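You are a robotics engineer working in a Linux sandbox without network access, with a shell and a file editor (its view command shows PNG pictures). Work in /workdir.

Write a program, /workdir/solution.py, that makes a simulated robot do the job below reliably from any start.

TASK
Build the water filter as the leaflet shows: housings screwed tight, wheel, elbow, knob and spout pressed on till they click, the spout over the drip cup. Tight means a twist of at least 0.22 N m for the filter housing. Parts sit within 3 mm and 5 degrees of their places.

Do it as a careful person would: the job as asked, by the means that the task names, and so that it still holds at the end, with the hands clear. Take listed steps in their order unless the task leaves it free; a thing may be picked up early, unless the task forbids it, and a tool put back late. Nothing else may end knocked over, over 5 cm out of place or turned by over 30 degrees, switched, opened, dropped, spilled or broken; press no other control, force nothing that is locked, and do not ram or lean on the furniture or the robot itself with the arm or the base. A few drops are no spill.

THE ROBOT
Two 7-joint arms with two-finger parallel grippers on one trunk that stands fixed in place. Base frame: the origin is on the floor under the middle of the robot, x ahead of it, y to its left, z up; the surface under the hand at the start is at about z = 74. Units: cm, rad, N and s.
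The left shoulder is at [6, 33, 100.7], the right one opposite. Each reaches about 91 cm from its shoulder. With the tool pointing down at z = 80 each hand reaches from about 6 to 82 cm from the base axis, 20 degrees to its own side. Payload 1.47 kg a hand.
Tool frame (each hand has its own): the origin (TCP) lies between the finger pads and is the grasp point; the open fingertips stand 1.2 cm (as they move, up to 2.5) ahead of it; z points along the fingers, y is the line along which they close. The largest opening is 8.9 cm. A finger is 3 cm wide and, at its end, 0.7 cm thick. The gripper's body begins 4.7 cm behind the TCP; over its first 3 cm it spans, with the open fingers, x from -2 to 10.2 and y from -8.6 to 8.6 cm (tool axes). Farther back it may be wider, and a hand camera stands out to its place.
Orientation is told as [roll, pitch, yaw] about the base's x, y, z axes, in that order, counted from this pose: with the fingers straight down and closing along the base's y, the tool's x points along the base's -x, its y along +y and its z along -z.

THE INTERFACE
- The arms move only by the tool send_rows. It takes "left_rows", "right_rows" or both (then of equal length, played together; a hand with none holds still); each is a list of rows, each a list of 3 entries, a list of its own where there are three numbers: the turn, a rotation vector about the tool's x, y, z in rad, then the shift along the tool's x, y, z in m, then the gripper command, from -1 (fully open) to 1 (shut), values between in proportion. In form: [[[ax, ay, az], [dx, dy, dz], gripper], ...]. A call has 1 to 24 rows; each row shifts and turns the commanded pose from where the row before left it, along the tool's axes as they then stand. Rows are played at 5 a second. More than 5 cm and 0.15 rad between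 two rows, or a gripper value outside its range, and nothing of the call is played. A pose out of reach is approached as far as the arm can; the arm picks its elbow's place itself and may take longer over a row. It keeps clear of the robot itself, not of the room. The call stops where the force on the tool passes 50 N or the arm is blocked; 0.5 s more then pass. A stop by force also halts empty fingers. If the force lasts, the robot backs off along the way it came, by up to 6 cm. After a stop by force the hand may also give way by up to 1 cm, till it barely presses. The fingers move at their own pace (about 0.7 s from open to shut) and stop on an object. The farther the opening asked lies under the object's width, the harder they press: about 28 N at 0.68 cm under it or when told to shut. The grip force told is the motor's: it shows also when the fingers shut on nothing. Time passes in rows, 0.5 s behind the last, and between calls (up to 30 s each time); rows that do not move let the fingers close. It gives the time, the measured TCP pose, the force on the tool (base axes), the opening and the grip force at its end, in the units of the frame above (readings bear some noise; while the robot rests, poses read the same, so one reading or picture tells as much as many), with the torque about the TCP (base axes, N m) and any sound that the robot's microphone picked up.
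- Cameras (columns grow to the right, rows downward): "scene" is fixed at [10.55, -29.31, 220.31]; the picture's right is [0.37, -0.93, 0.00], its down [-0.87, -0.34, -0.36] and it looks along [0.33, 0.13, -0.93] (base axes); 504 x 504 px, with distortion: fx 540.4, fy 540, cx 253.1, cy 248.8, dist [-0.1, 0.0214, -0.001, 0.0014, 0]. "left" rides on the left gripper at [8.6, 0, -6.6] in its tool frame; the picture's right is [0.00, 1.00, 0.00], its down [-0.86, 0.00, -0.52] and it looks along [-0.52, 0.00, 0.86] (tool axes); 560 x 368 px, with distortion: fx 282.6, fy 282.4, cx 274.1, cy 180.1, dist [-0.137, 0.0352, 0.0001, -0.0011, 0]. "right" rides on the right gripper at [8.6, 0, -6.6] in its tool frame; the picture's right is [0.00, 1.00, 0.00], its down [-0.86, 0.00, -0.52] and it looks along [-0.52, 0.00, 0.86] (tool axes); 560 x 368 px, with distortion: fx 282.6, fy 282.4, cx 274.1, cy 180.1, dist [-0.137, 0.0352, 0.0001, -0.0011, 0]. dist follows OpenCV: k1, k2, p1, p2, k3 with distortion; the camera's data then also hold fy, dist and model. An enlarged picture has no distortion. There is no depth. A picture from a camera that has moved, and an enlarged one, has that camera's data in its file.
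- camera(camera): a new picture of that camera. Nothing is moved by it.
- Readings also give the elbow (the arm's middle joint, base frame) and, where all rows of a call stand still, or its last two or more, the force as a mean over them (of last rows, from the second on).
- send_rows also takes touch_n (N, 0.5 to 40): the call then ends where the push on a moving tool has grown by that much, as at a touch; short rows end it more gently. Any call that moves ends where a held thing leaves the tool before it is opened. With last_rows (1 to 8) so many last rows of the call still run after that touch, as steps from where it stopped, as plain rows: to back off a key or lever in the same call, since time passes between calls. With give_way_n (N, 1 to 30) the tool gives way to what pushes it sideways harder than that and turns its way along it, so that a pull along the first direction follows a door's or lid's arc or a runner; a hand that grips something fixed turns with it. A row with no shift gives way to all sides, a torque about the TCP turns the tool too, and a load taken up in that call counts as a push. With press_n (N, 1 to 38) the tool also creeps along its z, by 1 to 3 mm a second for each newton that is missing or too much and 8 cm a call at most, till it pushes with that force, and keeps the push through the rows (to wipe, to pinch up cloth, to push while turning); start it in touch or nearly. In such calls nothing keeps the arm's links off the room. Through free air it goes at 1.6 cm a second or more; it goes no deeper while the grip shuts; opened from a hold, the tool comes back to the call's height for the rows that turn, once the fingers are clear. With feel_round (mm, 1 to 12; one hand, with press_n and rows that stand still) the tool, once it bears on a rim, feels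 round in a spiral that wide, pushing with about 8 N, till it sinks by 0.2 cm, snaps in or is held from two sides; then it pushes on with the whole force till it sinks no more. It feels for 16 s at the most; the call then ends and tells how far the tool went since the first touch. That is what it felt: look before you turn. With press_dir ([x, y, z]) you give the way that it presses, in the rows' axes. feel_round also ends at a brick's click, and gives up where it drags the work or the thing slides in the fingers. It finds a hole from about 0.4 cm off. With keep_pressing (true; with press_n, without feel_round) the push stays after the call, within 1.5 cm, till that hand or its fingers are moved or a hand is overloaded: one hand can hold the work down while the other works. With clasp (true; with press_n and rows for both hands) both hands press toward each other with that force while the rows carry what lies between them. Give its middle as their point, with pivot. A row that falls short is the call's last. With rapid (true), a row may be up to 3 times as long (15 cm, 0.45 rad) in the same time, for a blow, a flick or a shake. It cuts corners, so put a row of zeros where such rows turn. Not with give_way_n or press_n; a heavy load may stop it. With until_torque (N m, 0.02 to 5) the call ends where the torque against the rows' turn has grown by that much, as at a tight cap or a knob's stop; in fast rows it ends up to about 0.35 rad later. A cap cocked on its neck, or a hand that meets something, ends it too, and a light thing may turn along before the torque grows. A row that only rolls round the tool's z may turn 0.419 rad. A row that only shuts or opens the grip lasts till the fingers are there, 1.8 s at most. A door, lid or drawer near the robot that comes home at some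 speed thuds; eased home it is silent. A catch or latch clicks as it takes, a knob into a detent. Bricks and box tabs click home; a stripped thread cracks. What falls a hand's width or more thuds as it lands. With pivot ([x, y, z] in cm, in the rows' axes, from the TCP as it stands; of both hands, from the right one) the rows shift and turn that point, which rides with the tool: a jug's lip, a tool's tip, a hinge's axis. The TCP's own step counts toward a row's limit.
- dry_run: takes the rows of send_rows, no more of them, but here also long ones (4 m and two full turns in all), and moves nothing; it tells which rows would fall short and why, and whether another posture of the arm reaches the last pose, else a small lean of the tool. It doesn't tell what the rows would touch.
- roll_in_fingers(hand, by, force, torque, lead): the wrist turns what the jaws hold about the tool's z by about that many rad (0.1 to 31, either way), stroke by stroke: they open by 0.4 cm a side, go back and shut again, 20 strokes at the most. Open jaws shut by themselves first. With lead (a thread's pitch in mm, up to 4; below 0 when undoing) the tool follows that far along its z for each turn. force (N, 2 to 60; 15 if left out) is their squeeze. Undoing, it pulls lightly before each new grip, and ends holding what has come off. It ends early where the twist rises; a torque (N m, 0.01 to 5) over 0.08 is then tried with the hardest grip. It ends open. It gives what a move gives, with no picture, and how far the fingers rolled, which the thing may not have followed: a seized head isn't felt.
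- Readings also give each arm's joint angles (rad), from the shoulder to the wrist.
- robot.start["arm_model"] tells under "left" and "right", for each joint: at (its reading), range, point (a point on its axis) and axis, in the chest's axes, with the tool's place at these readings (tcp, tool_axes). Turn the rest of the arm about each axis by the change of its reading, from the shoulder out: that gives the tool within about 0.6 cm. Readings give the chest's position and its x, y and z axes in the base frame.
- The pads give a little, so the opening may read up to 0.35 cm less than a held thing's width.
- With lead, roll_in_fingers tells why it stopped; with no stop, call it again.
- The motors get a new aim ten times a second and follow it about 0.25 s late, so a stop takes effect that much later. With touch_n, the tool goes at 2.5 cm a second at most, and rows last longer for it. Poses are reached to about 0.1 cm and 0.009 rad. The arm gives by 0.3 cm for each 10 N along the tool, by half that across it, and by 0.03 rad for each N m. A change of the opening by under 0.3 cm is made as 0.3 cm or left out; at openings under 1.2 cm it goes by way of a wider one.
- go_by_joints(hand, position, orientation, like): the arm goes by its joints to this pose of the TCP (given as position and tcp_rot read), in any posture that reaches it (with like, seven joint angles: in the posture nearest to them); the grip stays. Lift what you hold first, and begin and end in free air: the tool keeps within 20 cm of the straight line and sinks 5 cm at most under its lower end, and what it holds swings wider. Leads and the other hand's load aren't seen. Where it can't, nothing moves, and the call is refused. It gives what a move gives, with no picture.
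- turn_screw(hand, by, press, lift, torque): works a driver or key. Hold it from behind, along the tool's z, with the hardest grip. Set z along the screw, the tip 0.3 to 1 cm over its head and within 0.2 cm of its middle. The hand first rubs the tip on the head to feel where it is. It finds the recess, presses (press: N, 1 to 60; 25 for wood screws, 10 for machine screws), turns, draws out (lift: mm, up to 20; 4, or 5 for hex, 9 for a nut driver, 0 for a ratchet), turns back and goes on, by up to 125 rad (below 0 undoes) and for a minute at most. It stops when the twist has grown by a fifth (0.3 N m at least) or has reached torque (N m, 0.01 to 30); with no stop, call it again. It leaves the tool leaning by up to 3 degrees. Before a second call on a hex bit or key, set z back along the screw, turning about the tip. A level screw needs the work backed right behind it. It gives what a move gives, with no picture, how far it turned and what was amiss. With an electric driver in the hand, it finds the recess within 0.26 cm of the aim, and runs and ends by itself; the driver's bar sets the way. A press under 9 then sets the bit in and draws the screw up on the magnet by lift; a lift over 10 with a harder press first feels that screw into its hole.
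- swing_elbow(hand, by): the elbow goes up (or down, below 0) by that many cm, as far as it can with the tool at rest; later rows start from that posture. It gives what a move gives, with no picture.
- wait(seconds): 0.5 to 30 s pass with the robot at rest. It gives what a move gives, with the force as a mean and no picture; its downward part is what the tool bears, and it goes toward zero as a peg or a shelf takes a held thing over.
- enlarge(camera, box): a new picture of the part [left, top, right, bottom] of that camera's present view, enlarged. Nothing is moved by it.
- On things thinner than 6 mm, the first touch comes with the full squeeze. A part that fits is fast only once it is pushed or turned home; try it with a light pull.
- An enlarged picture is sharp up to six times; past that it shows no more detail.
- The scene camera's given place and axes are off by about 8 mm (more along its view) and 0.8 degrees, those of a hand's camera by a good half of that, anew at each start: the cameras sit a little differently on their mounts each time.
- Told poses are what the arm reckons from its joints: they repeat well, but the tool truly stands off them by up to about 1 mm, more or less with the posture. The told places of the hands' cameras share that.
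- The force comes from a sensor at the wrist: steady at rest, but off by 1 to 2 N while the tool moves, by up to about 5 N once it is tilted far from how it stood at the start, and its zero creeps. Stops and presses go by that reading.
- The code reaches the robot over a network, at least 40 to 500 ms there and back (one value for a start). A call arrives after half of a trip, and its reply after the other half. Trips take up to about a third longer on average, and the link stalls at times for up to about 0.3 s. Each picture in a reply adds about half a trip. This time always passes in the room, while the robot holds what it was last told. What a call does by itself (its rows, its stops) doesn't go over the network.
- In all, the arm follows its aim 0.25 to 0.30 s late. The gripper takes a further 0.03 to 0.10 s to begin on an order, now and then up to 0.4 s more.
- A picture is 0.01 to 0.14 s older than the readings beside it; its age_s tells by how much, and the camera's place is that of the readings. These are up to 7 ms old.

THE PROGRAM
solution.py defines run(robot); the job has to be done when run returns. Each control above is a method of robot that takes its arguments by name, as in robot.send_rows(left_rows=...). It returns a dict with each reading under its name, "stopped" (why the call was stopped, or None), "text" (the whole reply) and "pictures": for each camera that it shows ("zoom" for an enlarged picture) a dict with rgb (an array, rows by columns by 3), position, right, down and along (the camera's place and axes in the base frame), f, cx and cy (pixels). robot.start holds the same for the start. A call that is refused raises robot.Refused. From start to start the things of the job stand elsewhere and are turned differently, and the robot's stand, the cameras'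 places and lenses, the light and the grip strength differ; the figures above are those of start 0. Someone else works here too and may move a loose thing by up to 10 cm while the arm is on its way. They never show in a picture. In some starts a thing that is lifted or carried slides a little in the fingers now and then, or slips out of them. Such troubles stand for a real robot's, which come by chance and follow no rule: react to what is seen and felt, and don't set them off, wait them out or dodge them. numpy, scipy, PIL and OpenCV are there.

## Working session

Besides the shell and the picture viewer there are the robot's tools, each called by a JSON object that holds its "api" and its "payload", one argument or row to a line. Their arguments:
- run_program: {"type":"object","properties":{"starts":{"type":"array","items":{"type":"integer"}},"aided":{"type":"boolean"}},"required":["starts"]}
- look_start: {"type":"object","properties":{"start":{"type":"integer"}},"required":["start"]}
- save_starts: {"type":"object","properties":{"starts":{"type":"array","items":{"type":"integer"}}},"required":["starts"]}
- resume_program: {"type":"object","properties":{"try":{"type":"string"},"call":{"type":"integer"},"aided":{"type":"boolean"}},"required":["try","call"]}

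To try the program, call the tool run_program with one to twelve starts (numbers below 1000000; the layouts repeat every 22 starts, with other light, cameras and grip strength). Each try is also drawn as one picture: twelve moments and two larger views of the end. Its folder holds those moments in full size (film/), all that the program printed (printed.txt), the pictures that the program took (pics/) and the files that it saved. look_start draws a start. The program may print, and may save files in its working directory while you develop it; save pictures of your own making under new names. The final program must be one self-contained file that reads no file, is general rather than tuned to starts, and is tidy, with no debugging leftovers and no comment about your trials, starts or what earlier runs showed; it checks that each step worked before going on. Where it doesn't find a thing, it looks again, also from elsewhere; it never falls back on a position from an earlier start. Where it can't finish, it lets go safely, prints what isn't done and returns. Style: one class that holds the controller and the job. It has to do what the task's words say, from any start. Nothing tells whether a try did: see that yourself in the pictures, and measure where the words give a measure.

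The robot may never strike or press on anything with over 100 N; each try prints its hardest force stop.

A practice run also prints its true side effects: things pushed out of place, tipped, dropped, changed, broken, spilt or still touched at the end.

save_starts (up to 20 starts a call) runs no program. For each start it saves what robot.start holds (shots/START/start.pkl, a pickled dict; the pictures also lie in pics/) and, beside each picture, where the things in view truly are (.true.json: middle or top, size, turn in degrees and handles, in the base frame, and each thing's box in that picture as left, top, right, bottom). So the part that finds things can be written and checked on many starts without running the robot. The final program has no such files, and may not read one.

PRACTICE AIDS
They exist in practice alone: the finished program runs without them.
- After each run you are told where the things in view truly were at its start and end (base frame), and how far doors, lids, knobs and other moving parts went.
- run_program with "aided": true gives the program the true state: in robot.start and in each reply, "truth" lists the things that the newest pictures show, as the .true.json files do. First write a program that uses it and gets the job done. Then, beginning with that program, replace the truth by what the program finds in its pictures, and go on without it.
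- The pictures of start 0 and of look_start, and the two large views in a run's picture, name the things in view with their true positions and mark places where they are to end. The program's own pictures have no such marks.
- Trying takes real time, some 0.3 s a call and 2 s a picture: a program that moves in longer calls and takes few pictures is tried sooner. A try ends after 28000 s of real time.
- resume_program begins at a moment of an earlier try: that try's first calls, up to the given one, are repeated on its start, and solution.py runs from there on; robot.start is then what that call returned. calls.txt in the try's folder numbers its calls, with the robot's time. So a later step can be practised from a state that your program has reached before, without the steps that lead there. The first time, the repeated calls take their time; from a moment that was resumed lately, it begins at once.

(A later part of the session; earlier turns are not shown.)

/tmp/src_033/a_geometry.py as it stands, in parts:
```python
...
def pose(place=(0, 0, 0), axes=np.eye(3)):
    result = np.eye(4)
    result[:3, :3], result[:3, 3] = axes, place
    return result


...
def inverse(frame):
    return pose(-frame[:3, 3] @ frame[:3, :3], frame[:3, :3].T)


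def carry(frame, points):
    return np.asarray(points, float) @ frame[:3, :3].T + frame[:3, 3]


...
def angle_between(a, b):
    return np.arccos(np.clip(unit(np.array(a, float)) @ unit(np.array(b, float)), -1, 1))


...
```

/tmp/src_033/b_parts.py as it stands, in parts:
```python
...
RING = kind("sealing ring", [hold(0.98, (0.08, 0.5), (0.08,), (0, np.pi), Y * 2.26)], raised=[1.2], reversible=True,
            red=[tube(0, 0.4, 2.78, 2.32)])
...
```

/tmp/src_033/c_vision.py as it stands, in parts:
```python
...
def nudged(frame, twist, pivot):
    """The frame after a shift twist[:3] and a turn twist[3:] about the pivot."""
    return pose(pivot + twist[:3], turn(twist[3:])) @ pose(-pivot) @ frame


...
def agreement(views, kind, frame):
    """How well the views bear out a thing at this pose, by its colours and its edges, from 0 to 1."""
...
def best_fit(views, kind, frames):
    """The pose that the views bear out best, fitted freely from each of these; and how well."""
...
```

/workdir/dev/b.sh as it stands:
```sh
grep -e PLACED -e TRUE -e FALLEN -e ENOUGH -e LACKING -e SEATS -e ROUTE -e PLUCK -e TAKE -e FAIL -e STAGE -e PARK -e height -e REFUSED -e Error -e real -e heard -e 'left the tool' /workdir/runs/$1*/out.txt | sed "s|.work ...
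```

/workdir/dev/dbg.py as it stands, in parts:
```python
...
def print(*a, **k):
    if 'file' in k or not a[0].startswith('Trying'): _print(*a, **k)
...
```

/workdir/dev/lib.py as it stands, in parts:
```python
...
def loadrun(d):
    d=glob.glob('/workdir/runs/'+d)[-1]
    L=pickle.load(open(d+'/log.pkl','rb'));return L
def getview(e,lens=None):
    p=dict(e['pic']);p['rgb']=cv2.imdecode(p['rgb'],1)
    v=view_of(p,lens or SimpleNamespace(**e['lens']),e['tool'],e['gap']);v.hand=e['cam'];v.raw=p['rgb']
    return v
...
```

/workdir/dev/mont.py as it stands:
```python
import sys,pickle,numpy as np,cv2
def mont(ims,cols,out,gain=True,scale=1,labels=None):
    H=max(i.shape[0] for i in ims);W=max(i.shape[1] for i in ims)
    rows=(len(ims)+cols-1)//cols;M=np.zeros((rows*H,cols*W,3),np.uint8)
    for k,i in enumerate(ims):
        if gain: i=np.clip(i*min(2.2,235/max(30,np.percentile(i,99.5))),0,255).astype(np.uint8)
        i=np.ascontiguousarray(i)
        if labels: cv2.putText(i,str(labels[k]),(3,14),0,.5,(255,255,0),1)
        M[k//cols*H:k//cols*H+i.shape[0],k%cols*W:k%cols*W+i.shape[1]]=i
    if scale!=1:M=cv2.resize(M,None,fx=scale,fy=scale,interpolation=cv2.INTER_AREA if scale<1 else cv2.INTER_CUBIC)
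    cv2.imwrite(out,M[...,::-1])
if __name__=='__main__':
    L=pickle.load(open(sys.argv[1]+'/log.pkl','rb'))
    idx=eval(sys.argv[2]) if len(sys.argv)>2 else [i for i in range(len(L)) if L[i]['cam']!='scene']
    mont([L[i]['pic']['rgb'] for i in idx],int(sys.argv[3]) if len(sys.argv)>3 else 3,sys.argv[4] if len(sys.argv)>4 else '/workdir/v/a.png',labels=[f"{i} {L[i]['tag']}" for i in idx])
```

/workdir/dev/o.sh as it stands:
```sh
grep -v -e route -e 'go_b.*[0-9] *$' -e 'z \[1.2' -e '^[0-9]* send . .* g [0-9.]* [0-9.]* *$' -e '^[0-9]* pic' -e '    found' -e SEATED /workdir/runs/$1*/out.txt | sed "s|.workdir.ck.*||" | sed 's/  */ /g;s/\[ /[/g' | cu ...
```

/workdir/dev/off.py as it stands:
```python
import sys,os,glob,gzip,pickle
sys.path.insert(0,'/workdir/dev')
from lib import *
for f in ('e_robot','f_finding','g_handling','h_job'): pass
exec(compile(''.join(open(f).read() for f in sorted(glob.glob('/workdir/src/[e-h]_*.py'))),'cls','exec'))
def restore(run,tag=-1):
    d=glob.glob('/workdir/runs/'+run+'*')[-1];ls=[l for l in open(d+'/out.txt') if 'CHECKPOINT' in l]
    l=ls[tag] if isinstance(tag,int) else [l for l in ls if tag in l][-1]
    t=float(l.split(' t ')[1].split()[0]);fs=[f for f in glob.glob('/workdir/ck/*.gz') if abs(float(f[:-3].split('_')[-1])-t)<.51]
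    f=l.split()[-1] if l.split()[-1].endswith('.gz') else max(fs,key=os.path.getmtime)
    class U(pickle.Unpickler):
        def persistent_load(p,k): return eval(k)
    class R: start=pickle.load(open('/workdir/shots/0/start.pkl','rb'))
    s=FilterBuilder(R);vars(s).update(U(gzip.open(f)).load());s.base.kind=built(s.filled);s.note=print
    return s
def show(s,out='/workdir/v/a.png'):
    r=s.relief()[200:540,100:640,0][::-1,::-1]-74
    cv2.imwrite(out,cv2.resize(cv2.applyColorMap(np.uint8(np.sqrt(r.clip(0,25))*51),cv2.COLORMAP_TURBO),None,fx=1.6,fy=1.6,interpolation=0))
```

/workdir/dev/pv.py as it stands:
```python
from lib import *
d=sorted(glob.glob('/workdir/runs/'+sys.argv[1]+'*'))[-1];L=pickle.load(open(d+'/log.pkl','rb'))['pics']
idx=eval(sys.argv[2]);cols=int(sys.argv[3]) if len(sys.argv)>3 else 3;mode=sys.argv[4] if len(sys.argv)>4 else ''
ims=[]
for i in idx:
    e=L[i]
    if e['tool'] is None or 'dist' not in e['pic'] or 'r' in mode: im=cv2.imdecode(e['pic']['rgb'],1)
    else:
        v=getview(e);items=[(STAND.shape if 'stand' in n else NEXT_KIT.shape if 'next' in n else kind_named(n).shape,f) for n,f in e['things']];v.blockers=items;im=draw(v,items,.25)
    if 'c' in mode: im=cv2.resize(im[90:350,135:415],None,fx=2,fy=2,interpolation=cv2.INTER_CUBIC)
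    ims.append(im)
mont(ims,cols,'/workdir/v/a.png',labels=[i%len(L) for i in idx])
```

```bash
cd /workdir && sh dev/o.sh 033_start38 | grep -n -e STAGE -e PARK -e 'TAKE spout' -e PLUCK; sh dev/o.sh 033_start38 | awk '/TAKE spout/{f=1} f' | grep -v -e ' load ' -e 'refit base' -e 'off \[' | head -70 | cut -c1-190; sed -n 815,850p runs/033_start38/out.txt | cut -c1-170
```

```text
5: STAGE top bar 0.9 [44. -1. 74.25]
297: STAGE elbow 7.8 [46.01 1.14 75.14]
387: PARK 22.6 17
388: TAKE spout right cost 13.2 lean 0 w 1.2 [71.16 -41.41 74.6 ]
391: TAKE spout collar right cost 10.1 lean 45 w 3.54 [88.14 -28.32 74. ]
430: STAGE drip grid 3.2 [44. -0. 74.25]
457: TAKE spout right cost 2.2 lean 15 w 1.2 [71.17 -41.54 74.61]
 TAKE spout right cost 13.2 lean 0 w 1.2 [71.16 -41.41 74.6 ]
 refit spout [-0.08 -0.03 0. ] 0.84
 refit spout [0.05 -0.09 0. ] 0.72
 TAKE spout collar right cost 10.1 lean 45 w 3.54 [88.14 -28.32 74. ]
 ROUTE right 571
 refit spout collar [0.03 0. 0. ] 0.97
520 send r {'touch_n': 5} p [66.73 -17.56 79.85] F [-2. 0.9 -0.9] M [0.03 -0.26 -0.2 ] g 3.51 26.7 stopped in row 15 (right hand): TOUCH
 height [0.01 -0.02 -0.05]
 refit spout collar [-0.05 -0.05 -0.24] 0.87
 PLACED spout collar [13.64 1.95 2.56] tilt 0.3 yaw -30.0 0.87
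 TRUE [13.6 2.05 3.8 ] z [2.8 4.7] tilt 0 yaw 94.0
 CHECKPOINT spout collar call 524 t 1239.7 
 TAKE drip cup right cost 0.3 lean 0 w 5.82 [55.19 -38.28 74. ]
 refit drip cup [-0.21 0.14 0. ] 0.9
538 send r {'touch_n': 5} p [56.5 -17.09 77.82] F [-0.1 -0.6 0.4] M [0.05 0.04 0.01] g 5.79 26.7 stopped in row 9 (right hand): TOUCH
 height [-0.02 0.06 -0.07]
 refit drip cup [0.01 0.03 -0.03] 0.85
 PLACED drip cup [13.56 -8.39 0.74] tilt 0.3 yaw -90.0 0.85
 TRUE [13.5 -8.35 1.9 ] z [0.8 3. ] tilt 0 yaw 236.0
 CHECKPOINT drip cup call 542 t 1274.0 
 STAGE drip grid 3.2 [44. -0. 74.25]
 TAKE drip grid right cost 2.7 lean 30 w 5.1 [45.67 -47.09 74. ]
 refit drip grid [-0.02 -0.01 0. ] 0.91
553 send r {'touch_n': 5} p [42.62 -0.04 77.22] F [-1. 0.8 -0.6] M [-0.09 -0.2 -0.04] g 5.07 27.0 stopped in row 7 (right hand): TOUCH
 height [0.05 -0.05 0.07]
 refit drip grid [-0.03 -0.06 0. ] 0.81
 TAKE drip grid left cost 0.6 lean 0 w 5.1 [43.97 -0.06 74. ]
 refit drip grid [-0.12 0.08 0. ] 0.87
571 send l {'touch_n': 5} p [56.59 -17.01 79.34] F [-0.7 -0.1 0.4] M [0.06 -0.1 -0.01] g 5.07 26.9 stopped in row 14 (left hand): TOUCH
 height [0.01 -0.01 -0.02]
 refit drip grid [0.01 -0.02 -0.07] 0.93
 PLACED drip grid [13.61 -8.39 1.08] tilt 0.6 yaw -90.0 0.93
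 CHECKPOINT drip grid call 575 t 1333.9 
 TAKE spout right cost 2.2 lean 15 w 1.2 [71.17 -41.54 74.61]
 ROUTE right 1566
 refit spout [0.12 -0.1 0. ] 0.78
REFUSED go_by_joints go_by_joints was refused (it found no way there; nothing moved)
 by rows [0.33 0.55 -0.53 1.59 0.23 0.82 -2.87] [0.23 1.06 0. 0.54 0.06 1.81 0.24] [67.41 -17.02 91.81] [0. -0.27 3.14]
 by rows [0.36 1.15 -0.62 0.42 0.59 1.91 0.13]
593 send r {'touch_n': 5} p [67.28 -17.06 87.35] F [0.3 -2. 0.7] M [0.16 0.11 -0.04] g 1.2 27.4 stopped in row 14 (right hand): TOUCH
 height [-0.02 -0. 0.26]
594 send r {'press_n': 16} p [67.45 -17.08 87.17] F [0.6 -3. 14.8] M [0.13 0.26 -0.04] g 1.2 26.7 heard: snap heard: snap
596 send r {'touch_n': 6} p [67.19 -17.04 91.87] F [0.8 -1.4 -0.5] M [0.2 0.14 -0.04] g 3.55 0.0 right hand out of reach, approached as far as the arm can: row 5 (row 5: the arm is stretched
 refit spout [0. -0. 0.06] 0.77
 PLACED spout [13.59 2. 2.96] tilt 0.1 yaw -0.1 0.77
 CHECKPOINT spout call 598 t 1383.4 
 real 1060 s, cpu 109 s, sim 1407 s
    route left 133
414 go_b l  p [61.03 17.3  90.85] F [-0.8 -0.1 -0.2] M [ 0.04 -0.13  0.  ] g 3.29 27.1 
415 go_b l  p [66.44 14.07 84.87] F [-0.8  0.   0.1] M [ 0.02 -0.13  0.01] g 3.29 26.7 
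416 pic 93 left
    refit base [-0.07 -0.1   0.  ] 0.81
    load [0.06 0.01 0.01] [ 0. -0. -0.] 0.7
    load [-0.03 -0.01  0.12] [ 0.01 -0.01 -0.  ] 0.69
    load [-0.28  0.01  0.46] [ 0.    0.01 -0.01] 0.69
    off [-0.14 -0.04 -4.08]
417 send l {'touch_n': 8} p [66.24 14.   82.48] F [-0.8 -0.2  0.2] M [ 0.06 -0.13  0.01] g 3.29 26.4 
418 pic 94 left
    refit base [0.01 0.   0.  ] 0.0
    FAILURE the base is not where it should be
419 send l {'touch_n': 15} p [66.26 14.04 86.53] F [-0.7 -0.2  0. ] M [ 0.06 -0.12  0.01] g 3.29 26.6 
420 send l {'touch_n': 5} p [66.22 14.04 80.92] F [-1.   0.2  0.9] M [ 0.08 -0.11  0.  ] g 3.29 26.5 stopped in row 14 (left hand): TOUCH
421 send l  p [66.22 14.04 80.91] F [-0.8 -0.2  0. ] M [ 0.05 -0.13  0.01] g 5.76 0.1 
422 send l {'touch_n': 6} p [66.24 14.01 87.94] F [-0.7 -0.1 -0.1] M [ 0.03 -0.12  0.01] g 5.76 0.0 
    route left 22
423 go_b l  p [66.21 18.95 98.3 ] F [-0.8 -0.4  0. ] M [ 0.06 -0.13  0.02] g 5.76 0.0 
424 pic 95 left
    route left 47
425 go_b l  p [66.35 24.02 96.5 ] F [-0.6  0.4  0.2] M [-0.02 -0.1  -0.01] g 5.76 0.1 
426 pic 96 left
    route left 75
427 go_b l  p [56.32 14.06 96.56] F [-0.5 -0.3  0. ] M [ 0.07 -0.07  0.02] g 5.76 0.1 
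428 pic 97 left
    refit base [0.04 0.06 0.  ] 0.72
    refit drip cup [ 0.19 -0.12  0.  ] 0.61
    refit spout collar [-0.71 -0.08  0.  ] 0.16
    refit elbow [ 0.07  0.02 -0.11] 0.68
    refit spout [-0.07  0.04  0.  ] 0.65
    FALLEN spout collar [80.39  9.14 75.75] tilt 111.0 0.47 flat True reach 14
    TRUE ([88.0, -28.2, 75.0], 0)
    found spout collar (81.0 -19.3 76.1) up -0.4 s 0.60 (87.6 -27.1 76.1) up -0.4 s 0.44 (53.9 35.1 76.1) up -0.4 s 0.43 (80.5 15.0 76.1) up -0.4 s 0.42
    route left 71
429 go_b l  p [ 30.99  35.52 101.69] F [-0.6 -0.1  0.1] M [ 0.03 -0.1  -0.01] g 5.76 0.0 
```

```bash
cd /workdir && sh dev/b.sh 033_start40 170 | head -70
```

```text
 ROUTE right 21357
 FALLEN elbow [70.44 55.83 76.13] tilt 144.0 0.55 flat False reach 3
 TRUE
 TAKE sealing ring left cost 0.1 lean 0 w 0.98 [49.58 27.19 75.2 ]
 height [0.02 0.03 0.51]
 height [-0.01 0.09 0.66]
 height [-0.03 0.04 0.63]
 FAILURE the sealing ring does not go into its place
 FALLEN sealing ring [66.01 -2.64 77.87] tilt 27.0 0.87 flat False reach 14
 TRUE ([65.9, -2.6, 78.1], 24) ([51.6, 19.9, 75.4], 0) ([53.5, 12.7, 75.4], 0)
 FALLEN sealing ring [65.99 -2.49 78.03] tilt 31.0 0.88 flat False reach 3
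 TRUE ([65.9, -2.6, 78.1], 24) ([51.6, 19.9, 75.4], 0) ([53.5, 12.7, 75.4], 0)
 PLUCK sealing ring 7.4
 TAKE sealing ring left cost 7.4 lean 0 w 5.3 [65.89 -2.48 77.86]
126 send l {'touch_n': 15} p [65.95 -2.78 82.51] F [-0.1 -0.1 -0.4] M [0.03 0.01 -0.01] g 0.0 22.4 stopped in row 3 (left hand): the held thing left the tool
 FAILURE the sealing ring did not come up
 FALLEN sealing ring [67.32 -3.11 77.97] tilt 24.0 0.81 flat False reach 14
 TRUE ([67.2, -3.2, 78.1], 23) ([51.6, 19.9, 75.4], 0) ([53.5, 12.7, 75.4], 0)
 FALLEN sealing ring [67.3 -3.01 78.01] tilt 18.0 0.81 flat False reach 3
 TRUE ([67.2, -3.2, 78.1], 23) ([51.6, 19.9, 75.4], 0) ([53.5, 12.7, 75.4], 0)
 PLUCK sealing ring 7.7
 TAKE sealing ring right cost 7.7 lean 0 w 5.6 [67.25 -2.99 77.82]
147 send r {'touch_n': 15} p [67.31 -3.1 81.43] F [0.5 0.4 0.3] M [-0.07 0.07 0.01] g 0.55 0.1 stopped in row 2 (right hand): the held thing left the tool
 FAILURE the sealing ring did not come up
 FALLEN sealing ring [66.91 -2.95 78.16] tilt 24.0 0.84 flat False reach 14
 TRUE ([66.7, -3.0, 78.2], 24) ([51.6, 19.9, 75.4], 0) ([53.5, 12.7, 75.4], 0)
 FALLEN elbow [66.49 -4.91 77.64] tilt 57.0 0.19 flat False reach 14
 TRUE
 FALLEN sealing ring [66.95 -2.9 78.22] tilt 24.0 0.85 flat False reach 3
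 TRUE ([66.7, -3.0, 78.2], 24) ([51.6, 19.9, 75.4], 0) ([53.5, 12.7, 75.4], 0)
 FALLEN elbow [85.78 -39.13 74.89] tilt 90.0 0.04 flat True reach 3
 TRUE
 FALLEN elbow [90.72 -34.52 76.15] tilt 38.0 0.12 flat False reach 3
 TRUE
 FALLEN elbow [90.09 -33.55 77.02] tilt 35.0 0.17 flat False reach 3
 TRUE
 FALLEN elbow [75.57 -35.17 74.89] tilt 90.0 0.57 flat True reach 3
 TRUE
 PLUCK sealing ring 7.7
 TAKE sealing ring right cost 7.7 lean 0 w 5.6 [66.82 -2.84 77.55]
203 send r {'touch_n': 15} p [66.73 -2.74 83.31] F [0.1 -0.5 0. ] M [0.06 0. 0.01] g 0.0 22.5 stopped in row 3 (right hand): the held thing left the tool
 FAILURE the sealing ring did not come up
 FALLEN sealing ring [67.91 -0.83 78.14] tilt 22.0 0.81 flat False reach 14
 TRUE ([67.7, -0.9, 78.1], 23) ([51.6, 19.9, 75.4], 0) ([53.5, 12.7, 75.4], 0)
 FALLEN sealing ring [67.91 -0.81 78.1 ] tilt 22.0 0.85 flat False reach 3
 TRUE ([67.7, -0.9, 78.1], 23) ([51.6, 19.9, 75.4], 0) ([53.5, 12.7, 75.4], 0)
 PLUCK sealing ring 7.6
 TAKE sealing ring right cost 7.6 lean 17 w 5.5 [67.86 -0.86 77.92]
222 send r {'touch_n': 15} p [68.14 -1.67 81.98] F [0.2 0.2 -0.2] M [-0.04 0.03 0.02] g 0.0 22.6 stopped in row 2 (right hand): the held thing left the tool
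 FAILURE the sealing ring did not come up
 FALLEN sealing ring [67.46 -0.56 78.17] tilt 23.0 0.8 flat False reach 14
 TRUE ([67.2, -0.6, 78.1], 23) ([51.6, 19.9, 75.4], 0) ([53.5, 12.7, 75.4], 0)
 FALLEN sealing ring [67.53 -0.56 78.15] tilt 23.0 0.86 flat False reach 3
 TRUE ([67.2, -0.6, 78.1], 23) ([51.6, 19.9, 75.4], 0) ([53.5, 12.7, 75.4], 0)
 PLUCK sealing ring 8.4
 TAKE sealing ring right cost 8.4 lean 16 w 5.6 [67.47 -0.61 77.96]
241 send r {'touch_n': 15} p [67.42 -1.07 81.78] F [0.4 -0.6 1.6] M [-0.04 0.13 0.04] g 2.65 7.5 stopped in row 2 (right hand): the held thing left the tool
 FAILURE the sealing ring did not come up
 FALLEN sealing ring [67.3 -0.64 78.04] tilt 23.0 0.8 flat False reach 14
 TRUE ([67.1, -0.7, 78.1], 23) ([51.6, 19.9, 75.4], 0) ([53.5, 12.7, 75.4], 0)
 FALLEN sealing ring [67.33 -0.62 78.2 ] tilt 23.0 0.86 flat False reach 3
 TRUE ([67.1, -0.7, 78.1], 23) ([51.6, 19.9, 75.4], 0) ([53.5, 12.7, 75.4], 0)
 PLUCK sealing ring 8.2
 TAKE sealing ring left cost 8.2 lean 15 w 5.6 [67.28 -0.68 78.02]
262 send l {'touch_n': 15} p [66.75 -0.94 81.69] F [-0.1 -0.3 0.5] M [-0.02 0.05 -0.01] g 0.0 16.0 stopped in row 2 (left hand): the held thing left the tool
 FAILURE the sealing ring did not come up
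 FALLEN sealing ring [68.56 0.09 77.77] tilt 20.0 0.78 flat False reach 14
 TRUE ([68.5, 0.0, 77.9], 20) ([51.6, 19.9, 75.4], 0) ([53.5, 12.7, 75.4], 0)
 FALLEN sealing ring [68.55 0.19 77.81] tilt 19.0 0.79 flat False reach 3
 TRUE ([68.5, 0.0, 77.9], 20) ([51.6, 19.9, 75.4], 0) ([53.5, 12.7, 75.4], 0)
```

```bash
cd /workdir && sh dev/b.sh 033_start27 170 | awk '/FAILURE/{f=1} f' | grep -v -e 'TRUE \[' -e ' height \['| head -80
```

```text
 FAILURE the base is not where it should be
 FALLEN elbow [59.42 -6.46 77.35] tilt 89.0 0.18 flat False reach 14
 TRUE
 FALLEN elbow [86.09 -32.58 77. ] tilt 128.0 0.28 flat False reach 3
 TRUE
 FALLEN elbow [99.93 -48.44 75.92] tilt 21.0 0.3 flat False reach 3
 TRUE
 FALLEN elbow [99.79 -48.32 76.38] tilt 15.0 0.37 flat False reach 3
 TRUE
 SEATS cartridge cap -4.23934652348195e-05
 SEATS sediment cartridge 0.05842295529444642
 SEATS sealing ring -0.0
 FALLEN elbow [65.18 -46.34 74.9 ] tilt 90.0 0.64 flat True reach 3
 TRUE
 FALLEN sediment cartridge [64.14 -5.01 75.78] tilt 90.0 0.54 flat True reach 3
 TRUE ([58.6, -4.2, 84.8], 0) ([58.6, -4.1, 82.5], 0) ([58.6, -4.1, 80.3], 0)
 FALLEN sediment cartridge [68.97 59.36 80.48] tilt 55.0 0.57 flat False reach 3
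 TRUE ([58.6, -4.2, 84.8], 0) ([58.6, -4.1, 82.5], 0) ([58.6, -4.1, 80.3], 0)
 LACKING sealing ring [([50.3, -3.6, 77.0], 0), ([42.1, -3.0, 77.0], 0)]
 LACKING cartridge cap [([42.1, -3.1, 84.1], 0), ([50.4, -3.5, 84.1], 0)]
 FAILURE no sealing ring is to be seen
 FALLEN filter housing [62.86 -3.78 76.75] tilt 90.0 0.3 flat True reach 14
 TRUE ([58.6, -4.1, 83.3], 0) ([66.7, 33.7, 76.7], 90) ([89.0, 29.1, 76.7], 90)
 FALLEN filter housing [34.92 5.89 78.19] tilt 166.0 0.35 flat False reach 3
 TRUE ([58.6, -4.1, 83.3], 0) ([66.7, 33.7, 76.7], 90) ([89.0, 29.1, 76.7], 90)
 FALLEN filter housing [63.24 -5.96 81.2 ] tilt 1.0 0.32 flat False reach 3
 TRUE ([58.6, -4.1, 83.3], 0) ([66.7, 33.7, 76.7], 90) ([89.0, 29.1, 76.7], 90)
 FALLEN filter housing [88.98 29.01 76.75] tilt 90.0 0.8 flat True reach 3
 TRUE ([66.7, 33.7, 76.7], 90) ([89.0, 29.1, 76.7], 90) ([58.6, -4.1, 83.3], 0)
 LACKING sealing ring [([50.3, -3.6, 77.0], 0), ([42.1, -3.0, 77.0], 0)]
 LACKING cartridge cap [([42.1, -3.1, 84.1], 0), ([50.4, -3.5, 84.1], 0)]
 FAILURE no sealing ring is to be seen
 FALLEN sediment cartridge [63.91 -5.15 75.78] tilt 90.0 0.48 flat True reach 14
 TRUE ([58.6, -4.2, 84.8], 0) ([58.6, -4.1, 82.5], 0) ([58.6, -4.1, 80.3], 0)
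 FALLEN sediment cartridge [64.11 -5.18 75.78] tilt 90.0 0.46 flat True reach 3
 TRUE ([58.6, -4.2, 84.8], 0) ([58.6, -4.1, 82.5], 0) ([58.6, -4.1, 80.3], 0)
 FALLEN sediment cartridge [81.46 10.53 75.78] tilt 90.0 0.43 flat True reach 3
 TRUE ([58.6, -4.2, 84.8], 0) ([58.6, -4.1, 82.5], 0) ([58.6, -4.1, 80.3], 0)
 FALLEN sediment cartridge [63.86 -4.97 76.49] tilt 85.0 0.51 flat False reach 3
 TRUE ([58.6, -4.2, 84.8], 0) ([58.6, -4.1, 82.5], 0) ([58.6, -4.1, 80.3], 0)
 FALLEN sediment cartridge [35.04 7.72 77.56] tilt 42.0 0.45 flat False reach 3
 TRUE ([58.6, -4.2, 84.8], 0) ([58.6, -4.1, 82.5], 0) ([58.6, -4.1, 80.3], 0)
 FALLEN filter housing [53.71 -3.05 79.8 ] tilt 79.0 0.12 flat False reach 14
 TRUE ([58.6, -4.1, 83.3], 0) ([66.7, 33.7, 76.7], 90) ([89.0, 29.1, 76.7], 90)
 LACKING sealing ring [([50.3, -3.6, 77.0], 0), ([42.1, -3.0, 77.0], 0)]
 LACKING cartridge cap [([42.1, -3.1, 84.1], 0), ([50.4, -3.5, 84.1], 0)]
 LACKING filter housing [([66.7, 33.7, 76.7], 90), ([89.0, 29.1, 76.7], 90)]
 FAILURE no sealing ring is to be seen
 FALLEN filter housing [53.81 -2.45 79.72] tilt 88.0 0.16 flat False reach 14
 TRUE ([58.6, -4.1, 83.3], 0) ([66.7, 33.7, 76.7], 90) ([89.0, 29.1, 76.7], 90)
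 FALLEN filter housing [82.49 -8.54 78.9 ] tilt 165.0 0.28 flat False reach 3
 TRUE ([58.6, -4.1, 83.3], 0) ([66.7, 33.7, 76.7], 90) ([89.0, 29.1, 76.7], 90)
 FALLEN filter housing [88.98 29.03 76.75] tilt 90.0 0.8 flat True reach 3
 TRUE ([66.7, 33.7, 76.7], 90) ([89.0, 29.1, 76.7], 90) ([58.6, -4.1, 83.3], 0)
 LACKING sealing ring [([50.3, -3.6, 77.0], 0), ([42.1, -3.0, 77.0], 0)]
 LACKING cartridge cap [([42.1, -3.1, 84.1], 0), ([50.4, -3.5, 84.1], 0)]
 FAILURE no sealing ring is to be seen
 LACKING sealing ring [([50.3, -3.6, 77.0], 0), ([42.1, -3.0, 77.0], 0)]
 LACKING cartridge cap [([42.1, -3.1, 84.1], 0), ([50.4, -3.5, 84.1], 0)]
 FAILURE no sealing ring is to be seen
 FALLEN filter housing [62.9 -2.4 89.31] tilt 93.0 0.15 flat False reach 14
 TRUE ([58.6, -4.1, 83.3], 0) ([66.7, 33.7, 76.7], 90) ([89.0, 29.1, 76.7], 90)
 FALLEN elbow [58.39 -6.74 77.54] tilt 88.0 0.23 flat False reach 14
 TRUE
 FALLEN elbow [89.38 -22.09 76.01] tilt 136.0 0.39 flat False reach 3
 TRUE
 FALLEN elbow [65.18 -46.4 74.89] tilt 90.0 0.67 flat True reach 3
 TRUE
 LACKING sealing ring [([50.3, -3.6, 77.0], 0), ([42.1, -3.0, 77.0], 0)]
 LACKING cartridge cap [([42.1, -3.1, 84.1], 0), ([50.4, -3.5, 84.1], 0)]
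 LACKING filter housing [([66.7, 33.7, 76.7], 90), ([89.0, 29.1, 76.7], 90)]
 FAILURE no sealing ring is to be seen
 FALLEN filter housing [68.95 -51.24 79.87] tilt 175.0 0.16 flat False reach 14
 TRUE ([58.6, -4.1, 83.3], 0) ([66.7, 33.7, 76.7], 90) ([89.0, 29.1, 76.7], 90)
 FALLEN filter housing [88.98 29.03 76.75] tilt 90.0 0.79 flat True reach 3
 TRUE ([66.7, 33.7, 76.7], 90) ([89.0, 29.1, 76.7], 90) ([58.6, -4.1, 83.3], 0)
 LACKING sealing ring [([50.3, -3.6, 77.0], 0), ([42.1, -3.0, 77.0], 0)]
 LACKING cartridge cap [([42.1, -3.1, 84.1], 0), ([50.4, -3.5, 84.1], 0)]
 FAILURE no sealing ring is to be seen
 ENOUGH
```

```bash
cd /workdir && grep -n -m1 -B8 -A6 'ROUTE' runs/033_start40/out.txt | cut -c1-170; awk '/TAKE sealing ring/{c++} c==1' runs/033_start40/out.txt | head -48 | cut -c1-170
```

```text
1-    route left 157
2-1 go_b l  p [ 38.19   8.76 121.05] F [0.2 0.1 0.2] M [-0.01  0.03  0.  ] g 8.88 0.1 
3-2 go_b l  p [ 30.92  35.53 123.62] F [0.2 0.2 0.3] M [-0.02  0.01  0.  ] g 8.88 0.1 
4-3 go_b l  p [ 31.    35.53 101.66] F [0.1 0.3 0.2] M [-0.04  0.01  0.  ] g 8.88 0.1 
5:    ROUTE right 21357
6-4 go_b r  p [ 40.27 -22.08 130.61] F [ 0.5 -0.5 -0.2] M [0.06 0.07 0.  ] g 8.88 0.0 
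7-5 go_b r  p [ 46.05 -25.04 106.31] F [0.3 0.3 0.9] M [ 0.04  0.04 -0.03] g 8.88 0.1 
8-6 pic 0 right
9-    route right 48
10-7 go_b r  p [ 69.39 -24.37 103.19] F [-1.1  0.3  0.5] M [-0.05 -0.08  0.03] g 8.88 0.1 
11-8 pic 1 right
    TAKE sealing ring left cost 0.1 lean 0 w 0.98 [49.58 27.19 75.2 ]
79 send l  p [73.07 46.63 89.94] F [0.  0.5 0.1] M [-0.06  0.03 -0.02] g 3.35 0.1 
    route left 120
80 go_b l  p [48.4  29.17 98.75] F [-0.1  0.5  0.2] M [-0.07  0.01  0.  ] g 3.35 0.0 
81 go_b l  p [48.4  29.16 84.74] F [-0.3  0.1 -0.2] M [-0.02 -0.01  0.  ] g 3.35 0.0 
82 pic 30 left
    refit sealing ring [ 0.21 -0.18  0.  ] 0.89
83 send l {'touch_n': 12} p [48.72 28.98 81.25] F [0.  0.2 0.2] M [-0.04  0.02  0.01] g 3.35 0.1 
84 send l {'touch_n': 6} p [48.71 28.92 77.8 ] F [-0.3  0.1  0.2] M [-0.02 -0.03  0.  ] g 3.35 0.0 
85 send l  p [48.69 28.92 77.83] F [0.1 0.4 0.4] M [-0.07  0.02  0.  ] g 1.0 27.5 
86 send l {'touch_n': 15} p [48.64 28.97 84.82] F [0.1 0.2 0.1] M [-0.02  0.04  0.  ] g 1.0 28.1 
    route left 88
87 go_b l  p [65.04 -0.45 84.  ] F [-0.2  0.4  0.2] M [-0.06 -0.01  0.02] g 1.0 27.7 
88 pic 31 left
    refit base [ 0.02 -0.27  0.  ] 0.68
    load [-0.07 -0.02 -0.04] [ 0.   -0.01 -0.  ] 0.26
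    load [ 0.3  -0.   -0.44] [-0.03  0.02 -0.01] 0.39
    load [-0.27 -0.    0.48] [ 0.01 -0.01  0.  ] 0.1
    off [ 0.32 -0.14 -3.36]
89 send l {'touch_n': 8} p [65.32 -0.51 81.25] F [0.  0.2 0.2] M [-0.03  0.03  0.02] g 1.0 28.0 
90 pic 32 left
    refit base [0.02 0.01 0.  ] 0.7
    load [-0.04 -0.02 -0.03] [-0.    0.01  0.  ] 0.5
    load [ 0.02 -0.   -0.15] [-0.03  0.02  0.  ] 0.48
    load [-0.03 -0.    0.22] [-0.01  0.08  0.  ] 0.25
    off [-0.03 -0.02 -0.69]
91 send l {'touch_n': 8} p [65.3  -0.5  81.17] F [ 0.   0.  -0.3] M [0.   0.02 0.  ] g 1.0 27.6 
92 send l {'touch_n': 5} p [65.29 -0.5  81.06] F [-0.1  0.3  0.3] M [-0.01  0.01  0.  ] g 1.0 28.0 stopped in row 4 (left hand): TOUCH
    height [0.02 0.03 0.51]
93 send l {'touch_n': 15} p [65.27 -0.55 82.2 ] F [-0.4 -0.1 -0.3] M [ 0.03 -0.05  0.  ] g 1.0 27.8 
94 pic 33 left
    refit base [0.   0.01 0.  ] 0.68
    load [-0.02 -0.01 -0.  ] [ 0. -0.  0.] 0.41
    load [-0.01 -0.   -0.03] [-0.01 -0.    0.  ] 0.38
    load [-0.08 -0.02  0.23] [ 0.04 -0.06  0.  ] 0.29
    off [-0.03  0.04 -1.65]
95 send l {'touch_n': 8} p [65.29 -0.53 81.25] F [ 0.3 -0.1  0. ] M [0.02 0.06 0.02] g 1.0 27.9 
96 pic 34 left
    refit base [ 0.   -0.04  0.  ] 0.7
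    load [ 0.05 -0.01  0.01] [-0.    0.01 -0.  ] 0.47
    load [ 0.07  0.   -0.06] [-0.04  0.01 -0.  ] 0.51
    load [-0.   -0.01  0.08] [0. 0. 0.] 0.5
    off [ 0.03 -0.02 -0.74]
97 send l {'touch_n': 8} p [65.28 -0.37 81.08] F [0.9 0.3 1.2] M [-0.05  0.02  0.  ] g 1.0 27.6 
98 send l {'touch_n': 5} p [65.27 -0.38 81.07] F [0.6 0.6 0.8] M [-0.04  0.07 -0.01] g 1.0 28.5 stopped in row 3 (left hand): TOUCH
    height [-0.01  0.09  0.66]
99 send l {'touch_n': 15} p [65.28 -0.45 82.07] F [ 0.   0.3 -0.1] M [-0.05  0.01  0.  ] g 1.0 27.7 
100 pic 35 left
```

```bash
cd /workdir && grep -n -m1 -B28 -A32 'FAILURE' runs/033_start27/out.txt | cut -c1-170
```

```text
464-225 send r {'touch_n': 12} p [73.43 12.64 80.78] F [-1.   0.9  0. ] M [-0.08 -0.13 -0.14] g 7.89 0.1 
465-226 send r {'touch_n': 6} p [73.35 12.61 77.16] F [-1.2  0.1  0.3] M [-0.03 -0.15 -0.13] g 7.89 0.1 
466-227 send r  p [73.34 12.58 77.12] F [-1.3  0.6 -0.2] M [-0.01 -0.15 -0.13] g 5.37 22.6 
467-228 send r {'touch_n': 15} p [73.34 12.63 84.02] F [-1.   0.6 -0.7] M [-0.11 -0.12 -0.12] g 5.37 22.7 
468-    route right 87
469-229 go_b r  p [61.56 10.69 87.46] F [-1.   0.2 -0.4] M [-0.04 -0.16 -0.01] g 5.37 23.0 
470-230 go_b r  p [ 58.52  -3.72 103.91] F [-0.9 -0.1 -0.4] M [ 0.07 -0.08  0.1 ] g 5.37 23.0 
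471-231 go_b r  p [58.52 -3.69 97.91] F [-0.8 -0.2 -0.2] M [ 0.08 -0.07  0.08] g 5.37 23.2 
472-232 pic 59 right
473-    load [-0.08  0.03 -0.04] [-0.  0.  0.] 0.76
474-    load [-0.07  0.03 -0.04] [-0.    0.01  0.  ] 0.71
475-    load [-0.06  0.03 -0.  ] [-0.    0.02 -0.  ] 0.68
476-    off [ -0.03   0.06 -10.3 ]
477-233 send r {'touch_n': 8} p [58.43 -3.62 95.5 ] F [-0.6  0.1  0.1] M [ 0.09 -0.04  0.06] g 5.37 23.1 
478-234 pic 60 right
479-    refit base [ 0.06 -0.02  0.  ] 0.75
480-    load [-0.05  0.04 -0.01] [-0.  0.  0.] 0.76
481-    load [-0.04  0.04 -0.01] [-0.  0.  0.] 0.71
482-    load [-0.03  0.04  0.03] [-0.01  0.02 -0.  ] 0.67
483-    off [ 0.08 -0.04 -7.93]
484-235 send r {'touch_n': 8} p [58.6  -3.62 95.51] F [-0.8  0.1  0. ] M [ 0.07 -0.07  0.08] g 5.37 22.9 
485-236 send r {'touch_n': 5} p [58.6  -3.64 90.7 ] F [-0.7  0.1 -0.4] M [ 0.02 -0.07  0.07] g 5.37 22.8 
486-237 send r {'touch_n': 5} p [58.49 -3.71 87.62] F [-1.2 -0.4  0.9] M [ 0.09 -0.08  0.06] g 5.37 22.5 stopped in row 18 (right hand): TOUCH
487-    height [-0.04 -0.07  0.06]
488-238 send r  p [58.57 -3.6  87.62] F [-0.8 -0.2  0.5] M [ 0.07 -0.09  0.08] g 7.89 0.1 
489-239 send r {'touch_n': 6} p [58.5  -3.75 94.59] F [-0.7 -0.2  0.4] M [ 0.06 -0.07  0.07] g 7.89 0.0 
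490-240 pic 61 right
491-    refit base [-0.02  0.05  0.  ] 0.0
492:    FAILURE the base is not where it should be
493-241 send r {'touch_n': 15} p [ 58.53  -3.76 101.63] F [-0.6 -0.3  0.4] M [ 0.08 -0.07  0.07] g 7.89 0.0 
494-    route right 43
495-242 go_b r  p [54.5   7.65 95.24] F [-0.4  0.3  0.6] M [ 0.   -0.03  0.  ] g 7.89 0.0 
496-243 pic 62 right
497-    route right 54
498-244 go_b r  p [ 65.48 -10.74  96.5 ] F [-0.6 -0.1  0.2] M [ 0.01 -0.1  -0.01] g 7.89 0.1 
499-245 pic 63 right
500-    route right 92
501-246 go_b r  p [48.59 -3.73 96.51] F [-0.7  0.2  0.2] M [-0.03 -0.1  -0.01] g 7.89 0.1 
502-247 pic 64 right
503-    refit top bar [-0.06 -0.01  0.  ] 0.75
504-    refit knob [ 0.02 -0.04  0.  ] 0.7
505-    refit wheel [-0.06 -0.04  0.  ] 0.76
506-    refit filter housing [ 0.03 -0.04  0.01] 0.62
507-    refit filter housing [-0.18 -0.19  0.  ] 0.61
508-    refit drip cup [-0.15  0.05  0.  ] 0.54
509-    refit drip grid [-0.    0.08  0.  ] 0.7
510-    refit spout collar [0.28 0.26 0.  ] 0.74
511-    refit elbow [-0.13  0.2   0.  ] 0.26
512-    refit spout [0.02 0.17 0.  ] 0.57
513-    FALLEN elbow [59.42 -6.46 77.35] tilt 89.0 0.18 flat False reach 14
514-    TRUE
515-    found elbow (88.5 -31.0 74.9) up 0.0 s 0.41 (98.6 -47.3 74.9) up 0.0 s 0.32 (98.6 -47.2 74.9) up 0.0 s 0.32 (98.6 -47.2 74.9) up 0.0 s 0.31
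516-    route right 124
517-248 go_b r  p [ 70.29 -18.34  91.45] F [-0.7  0.5  0.1] M [-0.08 -0.12 -0.04] g 7.89 0.1 
518-249 go_b r  p [ 83.59 -33.74  85.36] F [-1.   0.7 -0.4] M [-0.06 -0.15 -0.1 ] g 7.89 0.0 
519-250 pic 65 right
520-    route right 32
521-251 go_b r  p [ 83.94 -32.49  85.91] F [-0.6  0.7 -0.1] M [-0.12 -0.09 -0.07] g 7.89 0.0 
522-252 pic 66 right
523-    FALLEN elbow [ 86.09 -32.58  77.  ] tilt 128.0 0.28 flat False reach 3
524-    TRUE
```

```bash
cd /workdir/dev && python pv.py 033_start40 "[30,31,32,33]" 2 && cp ../v/a.png ../v/b.png && python pv.py 033_start27 "[59,60,61,62]" 2
```

```text
(no output)
```

View /workdir/v/b.png

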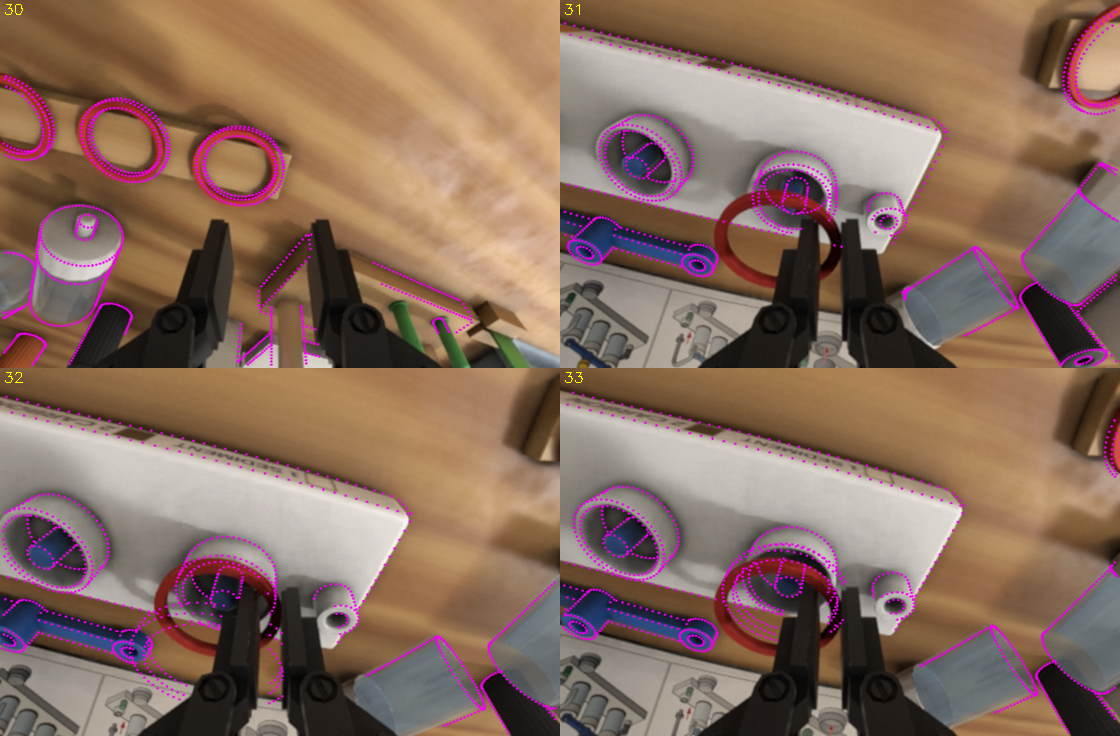

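View /workdir/v/a.png

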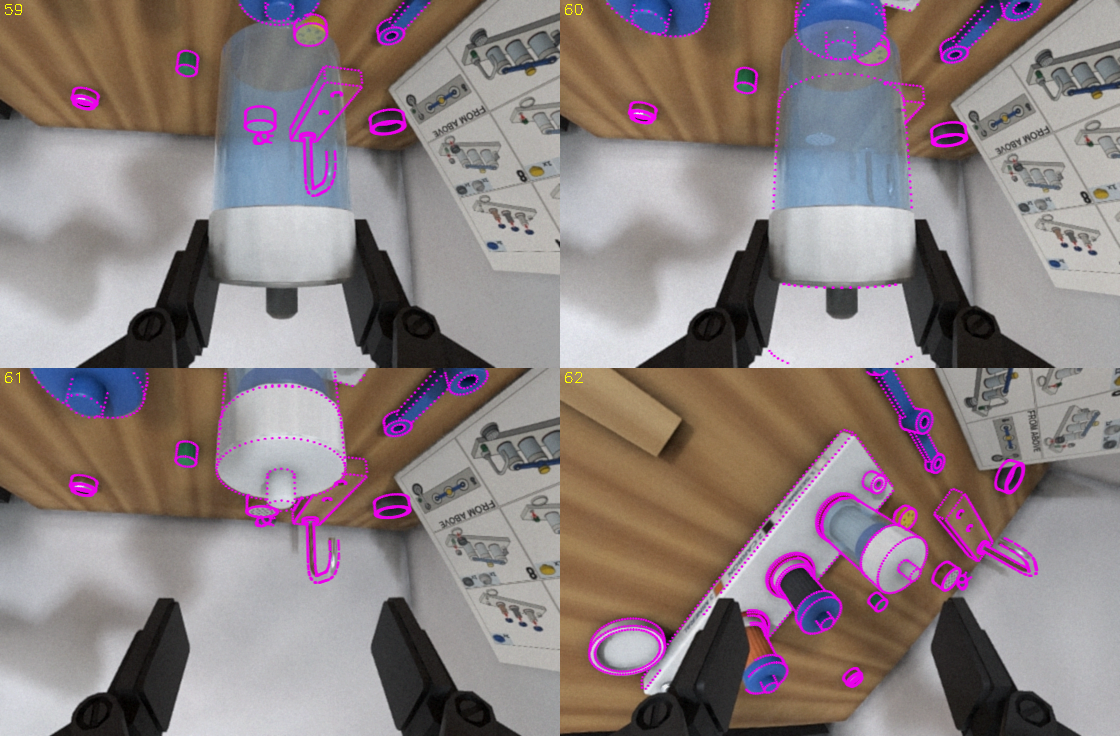

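```bash
cd /workdir/dev && cat lib.py | head -50; cat > d1.py <<'EOF'
from off import *
import re
for run in sys.argv[1:]:
  L=loadrun(run)['pics']
  txt=open(glob.glob('/workdir/runs/'+run)[0]+'/out.txt').read()
  for blk in txt.split('TAKE ')[1:]:
    if not blk.startswith('sealing ring'):continue
    idx=[int(i) for i in re.findall(r'pic (\d+) \w+\n(?:    refit base.*\n)?    load',blk)]
    for i in idx[:2]:
        e=L[i];v=getview(e);v.blockers=[]
        tr=[t for t in e['truth'] if 'ring' in t['name'] and np.linalg.norm(np.subtract(t['centre'],e['tool'][:3,3]))<5]
        if not tr: continue
        c=carry(inverse(e['tool']),tr[0]['centre'])
        f0=pose(carry(e['tool'],(0,np.sign(c[1])*2.26,2.58))); 
        f,s=best_fit([v],RING,[f0,*[nudged(f0,np.r_[0,0,0,e['tool'][:3,0]*a],e['tool'][:3,3]+2.3*e['tool'][:3,2]) for a in (-.2,-.1,.1,.2)]])
        print(run,i,'true',c,'tilt',tr[0]['tilt'],'| nominal %.2f'%agreement([v],RING,f0),'fit',carry(inverse(e['tool'])@f,RING.middle),'%.0f'%np.degrees(angle_between(f[:3,2],Z)),'%.2f'%s)
EOF
python d1.py 033_start40 033_start27 033_start24 033_start39 033_start38
```

```text
import glob,pickle,sys
for f in sorted(glob.glob('/workdir/src/[a-d]_*.py')): exec(compile(open(f).read(),f,'exec'))
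from mont import mont
np.set_printoptions(precision=3,suppress=True,linewidth=150)
def load(d): return pickle.load(open('/workdir/runs/'+d+'/log.pkl','rb'))
def mkview(e):
    tool=pose(*e['pose']);v=view_of(e['pic'],tool);v.blockers=[(shape_of(fingers(e['r'][e['cam']+'_finger_gap'])),tool,.5)];v.raw=e['pic']['rgb'];v.tag=e['tag'];return v
def draw(v,items,sp=.12,s=1,crop=None):
    im=cv2.resize(v.raw if hasattr(v,'raw') else v.rgb.astype(np.uint8),None,fx=s,fy=s,interpolation=cv2.INTER_CUBIC)
    im=np.clip(im*min(2.2,235/max(30,np.percentile(im,99.5))),0,255).astype(np.uint8);allp=[]
    for sh,T in items:
        p=visible_edges(v,sh,T,sp)[1];allp.append(p)
        for u in (p+.5)*s-.5: cv2.circle(im,tuple(int(round(a*16)) for a in u),10,(255,0,255),-1,cv2.LINE_AA,4)
    if crop:
        p=np.vstack(allp)
        if len(p):
            c=((p.min(0)+p.max(0))/2+.5)*s;im=cv2.getRectSubPix(im,crop,tuple(map(float,c)))
        else: im=im[:crop[1],:crop[0]]
    return im
def tri(vs,uv):
    A=np.zeros((3,3));b=np.zeros(3)
    for v,u in zip(vs,uv):
        K=np.array([[v.focal[0],0,v.middle[0]],[0,v.focal[1],v.middle[1]],[0,0,1]])
        n=cv2.undistortPoints(np.array(u,float).reshape(1,1,2),K,np.array(v.dist)).ravel();d=unit(camera_in(v)[:3,:3]@np.r_[n,1]);M=np.eye(3)-np.outer(d,d);A+=M;b+=M@camera_in(v)[:3,3]
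    return np.linalg.solve(A,b)
def onz(v,u,z):
    K=np.array([[v.focal[0],0,v.middle[0]],[0,v.focal[1],v.middle[1]],[0,0,1]])
    n=cv2.undistortPoints(np.array(u,float).reshape(-1,1,2),K,np.array(v.dist)).reshape(-1,2);d=np.c_[n,np.ones(len(n))]@camera_in(v)[:3,:3].T;c=camera_in(v)[:3,3];return c+d*(z-c[2])/d[:,2:]
import time
def loadrun(d):
    d=glob.glob('/workdir/runs/'+d)[-1]
    L=pickle.load(open(d+'/log.pkl','rb'));return L
def getview(e,lens=None):
    p=dict(e['pic']);p['rgb']=cv2.imdecode(p['rgb'],1)
    v=view_of(p,lens or SimpleNamespace(**e['lens']),e['tool'],e['gap']);v.hand=e['cam'];v.raw=p['rgb']
    return v
def survey(n,cal=True):
    L=loadrun('01[12]_start%d'%n);ls={}
    for h in HANDS:
        e=[e for e in L['pics'] if e['cam']==h][3];ls[h]=lens_of({**e['pic'],'rgb':cv2.imdecode(e['pic']['rgb'],1)},e['tool'])
        if cal:ls[h].error=pickle.load(open('/workdir/dev/cal.pkl','rb'))[n,h]
    return L,[getview(e,ls[e['cam']]) for e in L['pics']],ls
KINDS=[BASE,RING,SEDIMENT,CARBON,MINERAL,CAP,HOUSING,BAR,KNOB,WHEEL,ELBOW,COLLAR,CUP,GRID,SPOUT]
def kind_named(n): return [k for k in KINDS if k.name in n][-1] if 'collar' not in n else COLLAR
def truthpose(t):
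    k=kind_named(t['name']);c=np.array(t['centre']);y=np.radians(t['yaw'])
    if k is BASE:return k,yawed((*c[:2],TABLE),y)@pose((0,3.55,0))
    s=k.shape.skin;mid=(s.min(0)+s.max(0))/2
    if t['tilt']>45:return k,yawed(c,y)@pose(axes=turn(-Y*np.pi/2))@pose(-mid)
    return k,yawed(c,y)@pose(-mid)
033_start40 31 true [ 0.063 -2.318  2.4  ] tilt 0 | nominal 0.25 fit [-0.117 -2.578  2.51 ] 0 0.50
033_start40 32 true [-0.005 -2.326  2.412] tilt 2 | nominal 0.32 fit [-0.142 -2.568  2.457] 2 0.61
033_start40 96 true [ 0.003 -2.271  2.295] tilt 0 | nominal 0.28 fit [-0.114 -2.666  2.433] 1 0.69
033_start40 97 true [ 0.032 -2.321  2.267] tilt 2 | nominal 0.31 fit [-0.068 -2.617  2.386] 3 0.67
033_start27 17 true [-0.006 -2.259  2.325] tilt 0 | nominal 0.80 fit [ 0.006 -2.313  2.291] 1 0.81
033_start27 18 true [-0.079 -2.262  2.298] tilt 0 | nominal 0.70 fit [-0.008 -2.254  2.24 ] 0 0.85
033_start27 22 true [-0.016 -2.279  2.396] tilt 0 | nominal 0.92 fit [ 0.025 -2.302  2.385] 1 0.84
033_start27 23 true [ 0.038 -2.233  2.345] tilt 0 | nominal 0.87 fit [ 0.046 -2.311  2.393] 0 0.74
033_start27 30 true [-0.021 -2.329  2.215] tilt 0 | nominal 0.64 fit [ 0.02  -2.318  2.186] 1 0.72
033_start27 31 true [-0.034 -2.315  2.198] tilt 0 | nominal 0.67 fit [-0.011 -2.3    2.223] 0 0.73
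033_start24 22 true [-0.048 -2.302  2.179] tilt 2 | nominal 0.67 fit [ 0.024 -2.28   2.243] 3 0.76
033_start24 23 true [ 0.048 -2.322  2.216] tilt 2 | nominal 0.55 fit [-0.    -2.308  2.201] 1 0.67
033_start24 27 true [ 0.08  -2.372  2.278] tilt 0 | nominal 0.89 fit [ 0.007 -2.299  2.278] 2 0.79
033_start24 28 true [ 0.003 -2.435  2.276] tilt 0 | nominal 0.84 fit [ 0.012 -2.304  2.293] 0 0.72
033_start24 35 true [ 0.015 -2.254  2.316] tilt 1 | nominal 0.54 fit [-0.028 -2.285  2.333] 1 0.64
033_start24 36 true [ 0.09  -2.242  2.382] tilt 0 | nominal 0.57 fit [-0.045 -2.29   2.33 ] 1 0.65
033_start39 20 true [-0.007 -2.285  2.315] tilt 0 | nominal 0.79 fit [-0.031 -2.319  2.43 ] 1 0.73
033_start39 21 true [ 0.006 -2.285  2.385] tilt 0 | nominal 0.80 fit [-0.011 -2.308  2.437] 0 0.74
033_start39 31 true [ 0.032 -2.3    2.24 ] tilt 3 | nominal 0.45 fit [-0.039 -2.26   2.312] 3 0.52
033_start39 32 true [ 0.039 -2.329  2.242] tilt 1 | nominal 0.60 fit [-0.043 -2.263  2.304] 1 0.66
033_start39 36 true [ 0.034 -2.301  2.248] tilt 0 | nominal 0.64 fit [ 0.024 -2.334  2.328] 1 0.74
033_start39 39 true [-0.02  -2.315  2.275] tilt 0 | nominal 0.73 fit [ 0.026 -2.299  2.411] 1 0.67
033_start39 40 true [-0.017 -2.358  2.312] tilt 1 | nominal 0.87 fit [ 0.037 -2.296  2.337] 0 0.82
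033_start38 21 true [-0.094 -2.391  2.42 ] tilt 0 | nominal 0.78 fit [ 0.039 -2.305  2.425] 1 0.79
033_start38 22 true [-0.139 -2.331  2.278] tilt 0 | nominal 0.67 fit [-0.023 -2.252  2.347] 0 0.69
033_start38 26 true [-0.025 -2.294  2.257] tilt 1 | nominal 0.80 fit [ 0.062 -2.218  2.305] 2 0.80
033_start38 27 true [-0.077 -2.362  2.337] tilt 0 | nominal 0.84 fit [ 0.05  -2.256  2.352] 0 0.68
033_start38 31 true [ 0.083 -2.384  2.149] tilt 3 | nominal 0.48 fit [ 0.12  -2.276  2.148] 4 0.63
033_start38 32 true [ 0.007 -2.281  2.152] tilt 0 | nominal 0.56 fit [ 0.057 -2.288  2.197] 0 0.74
```

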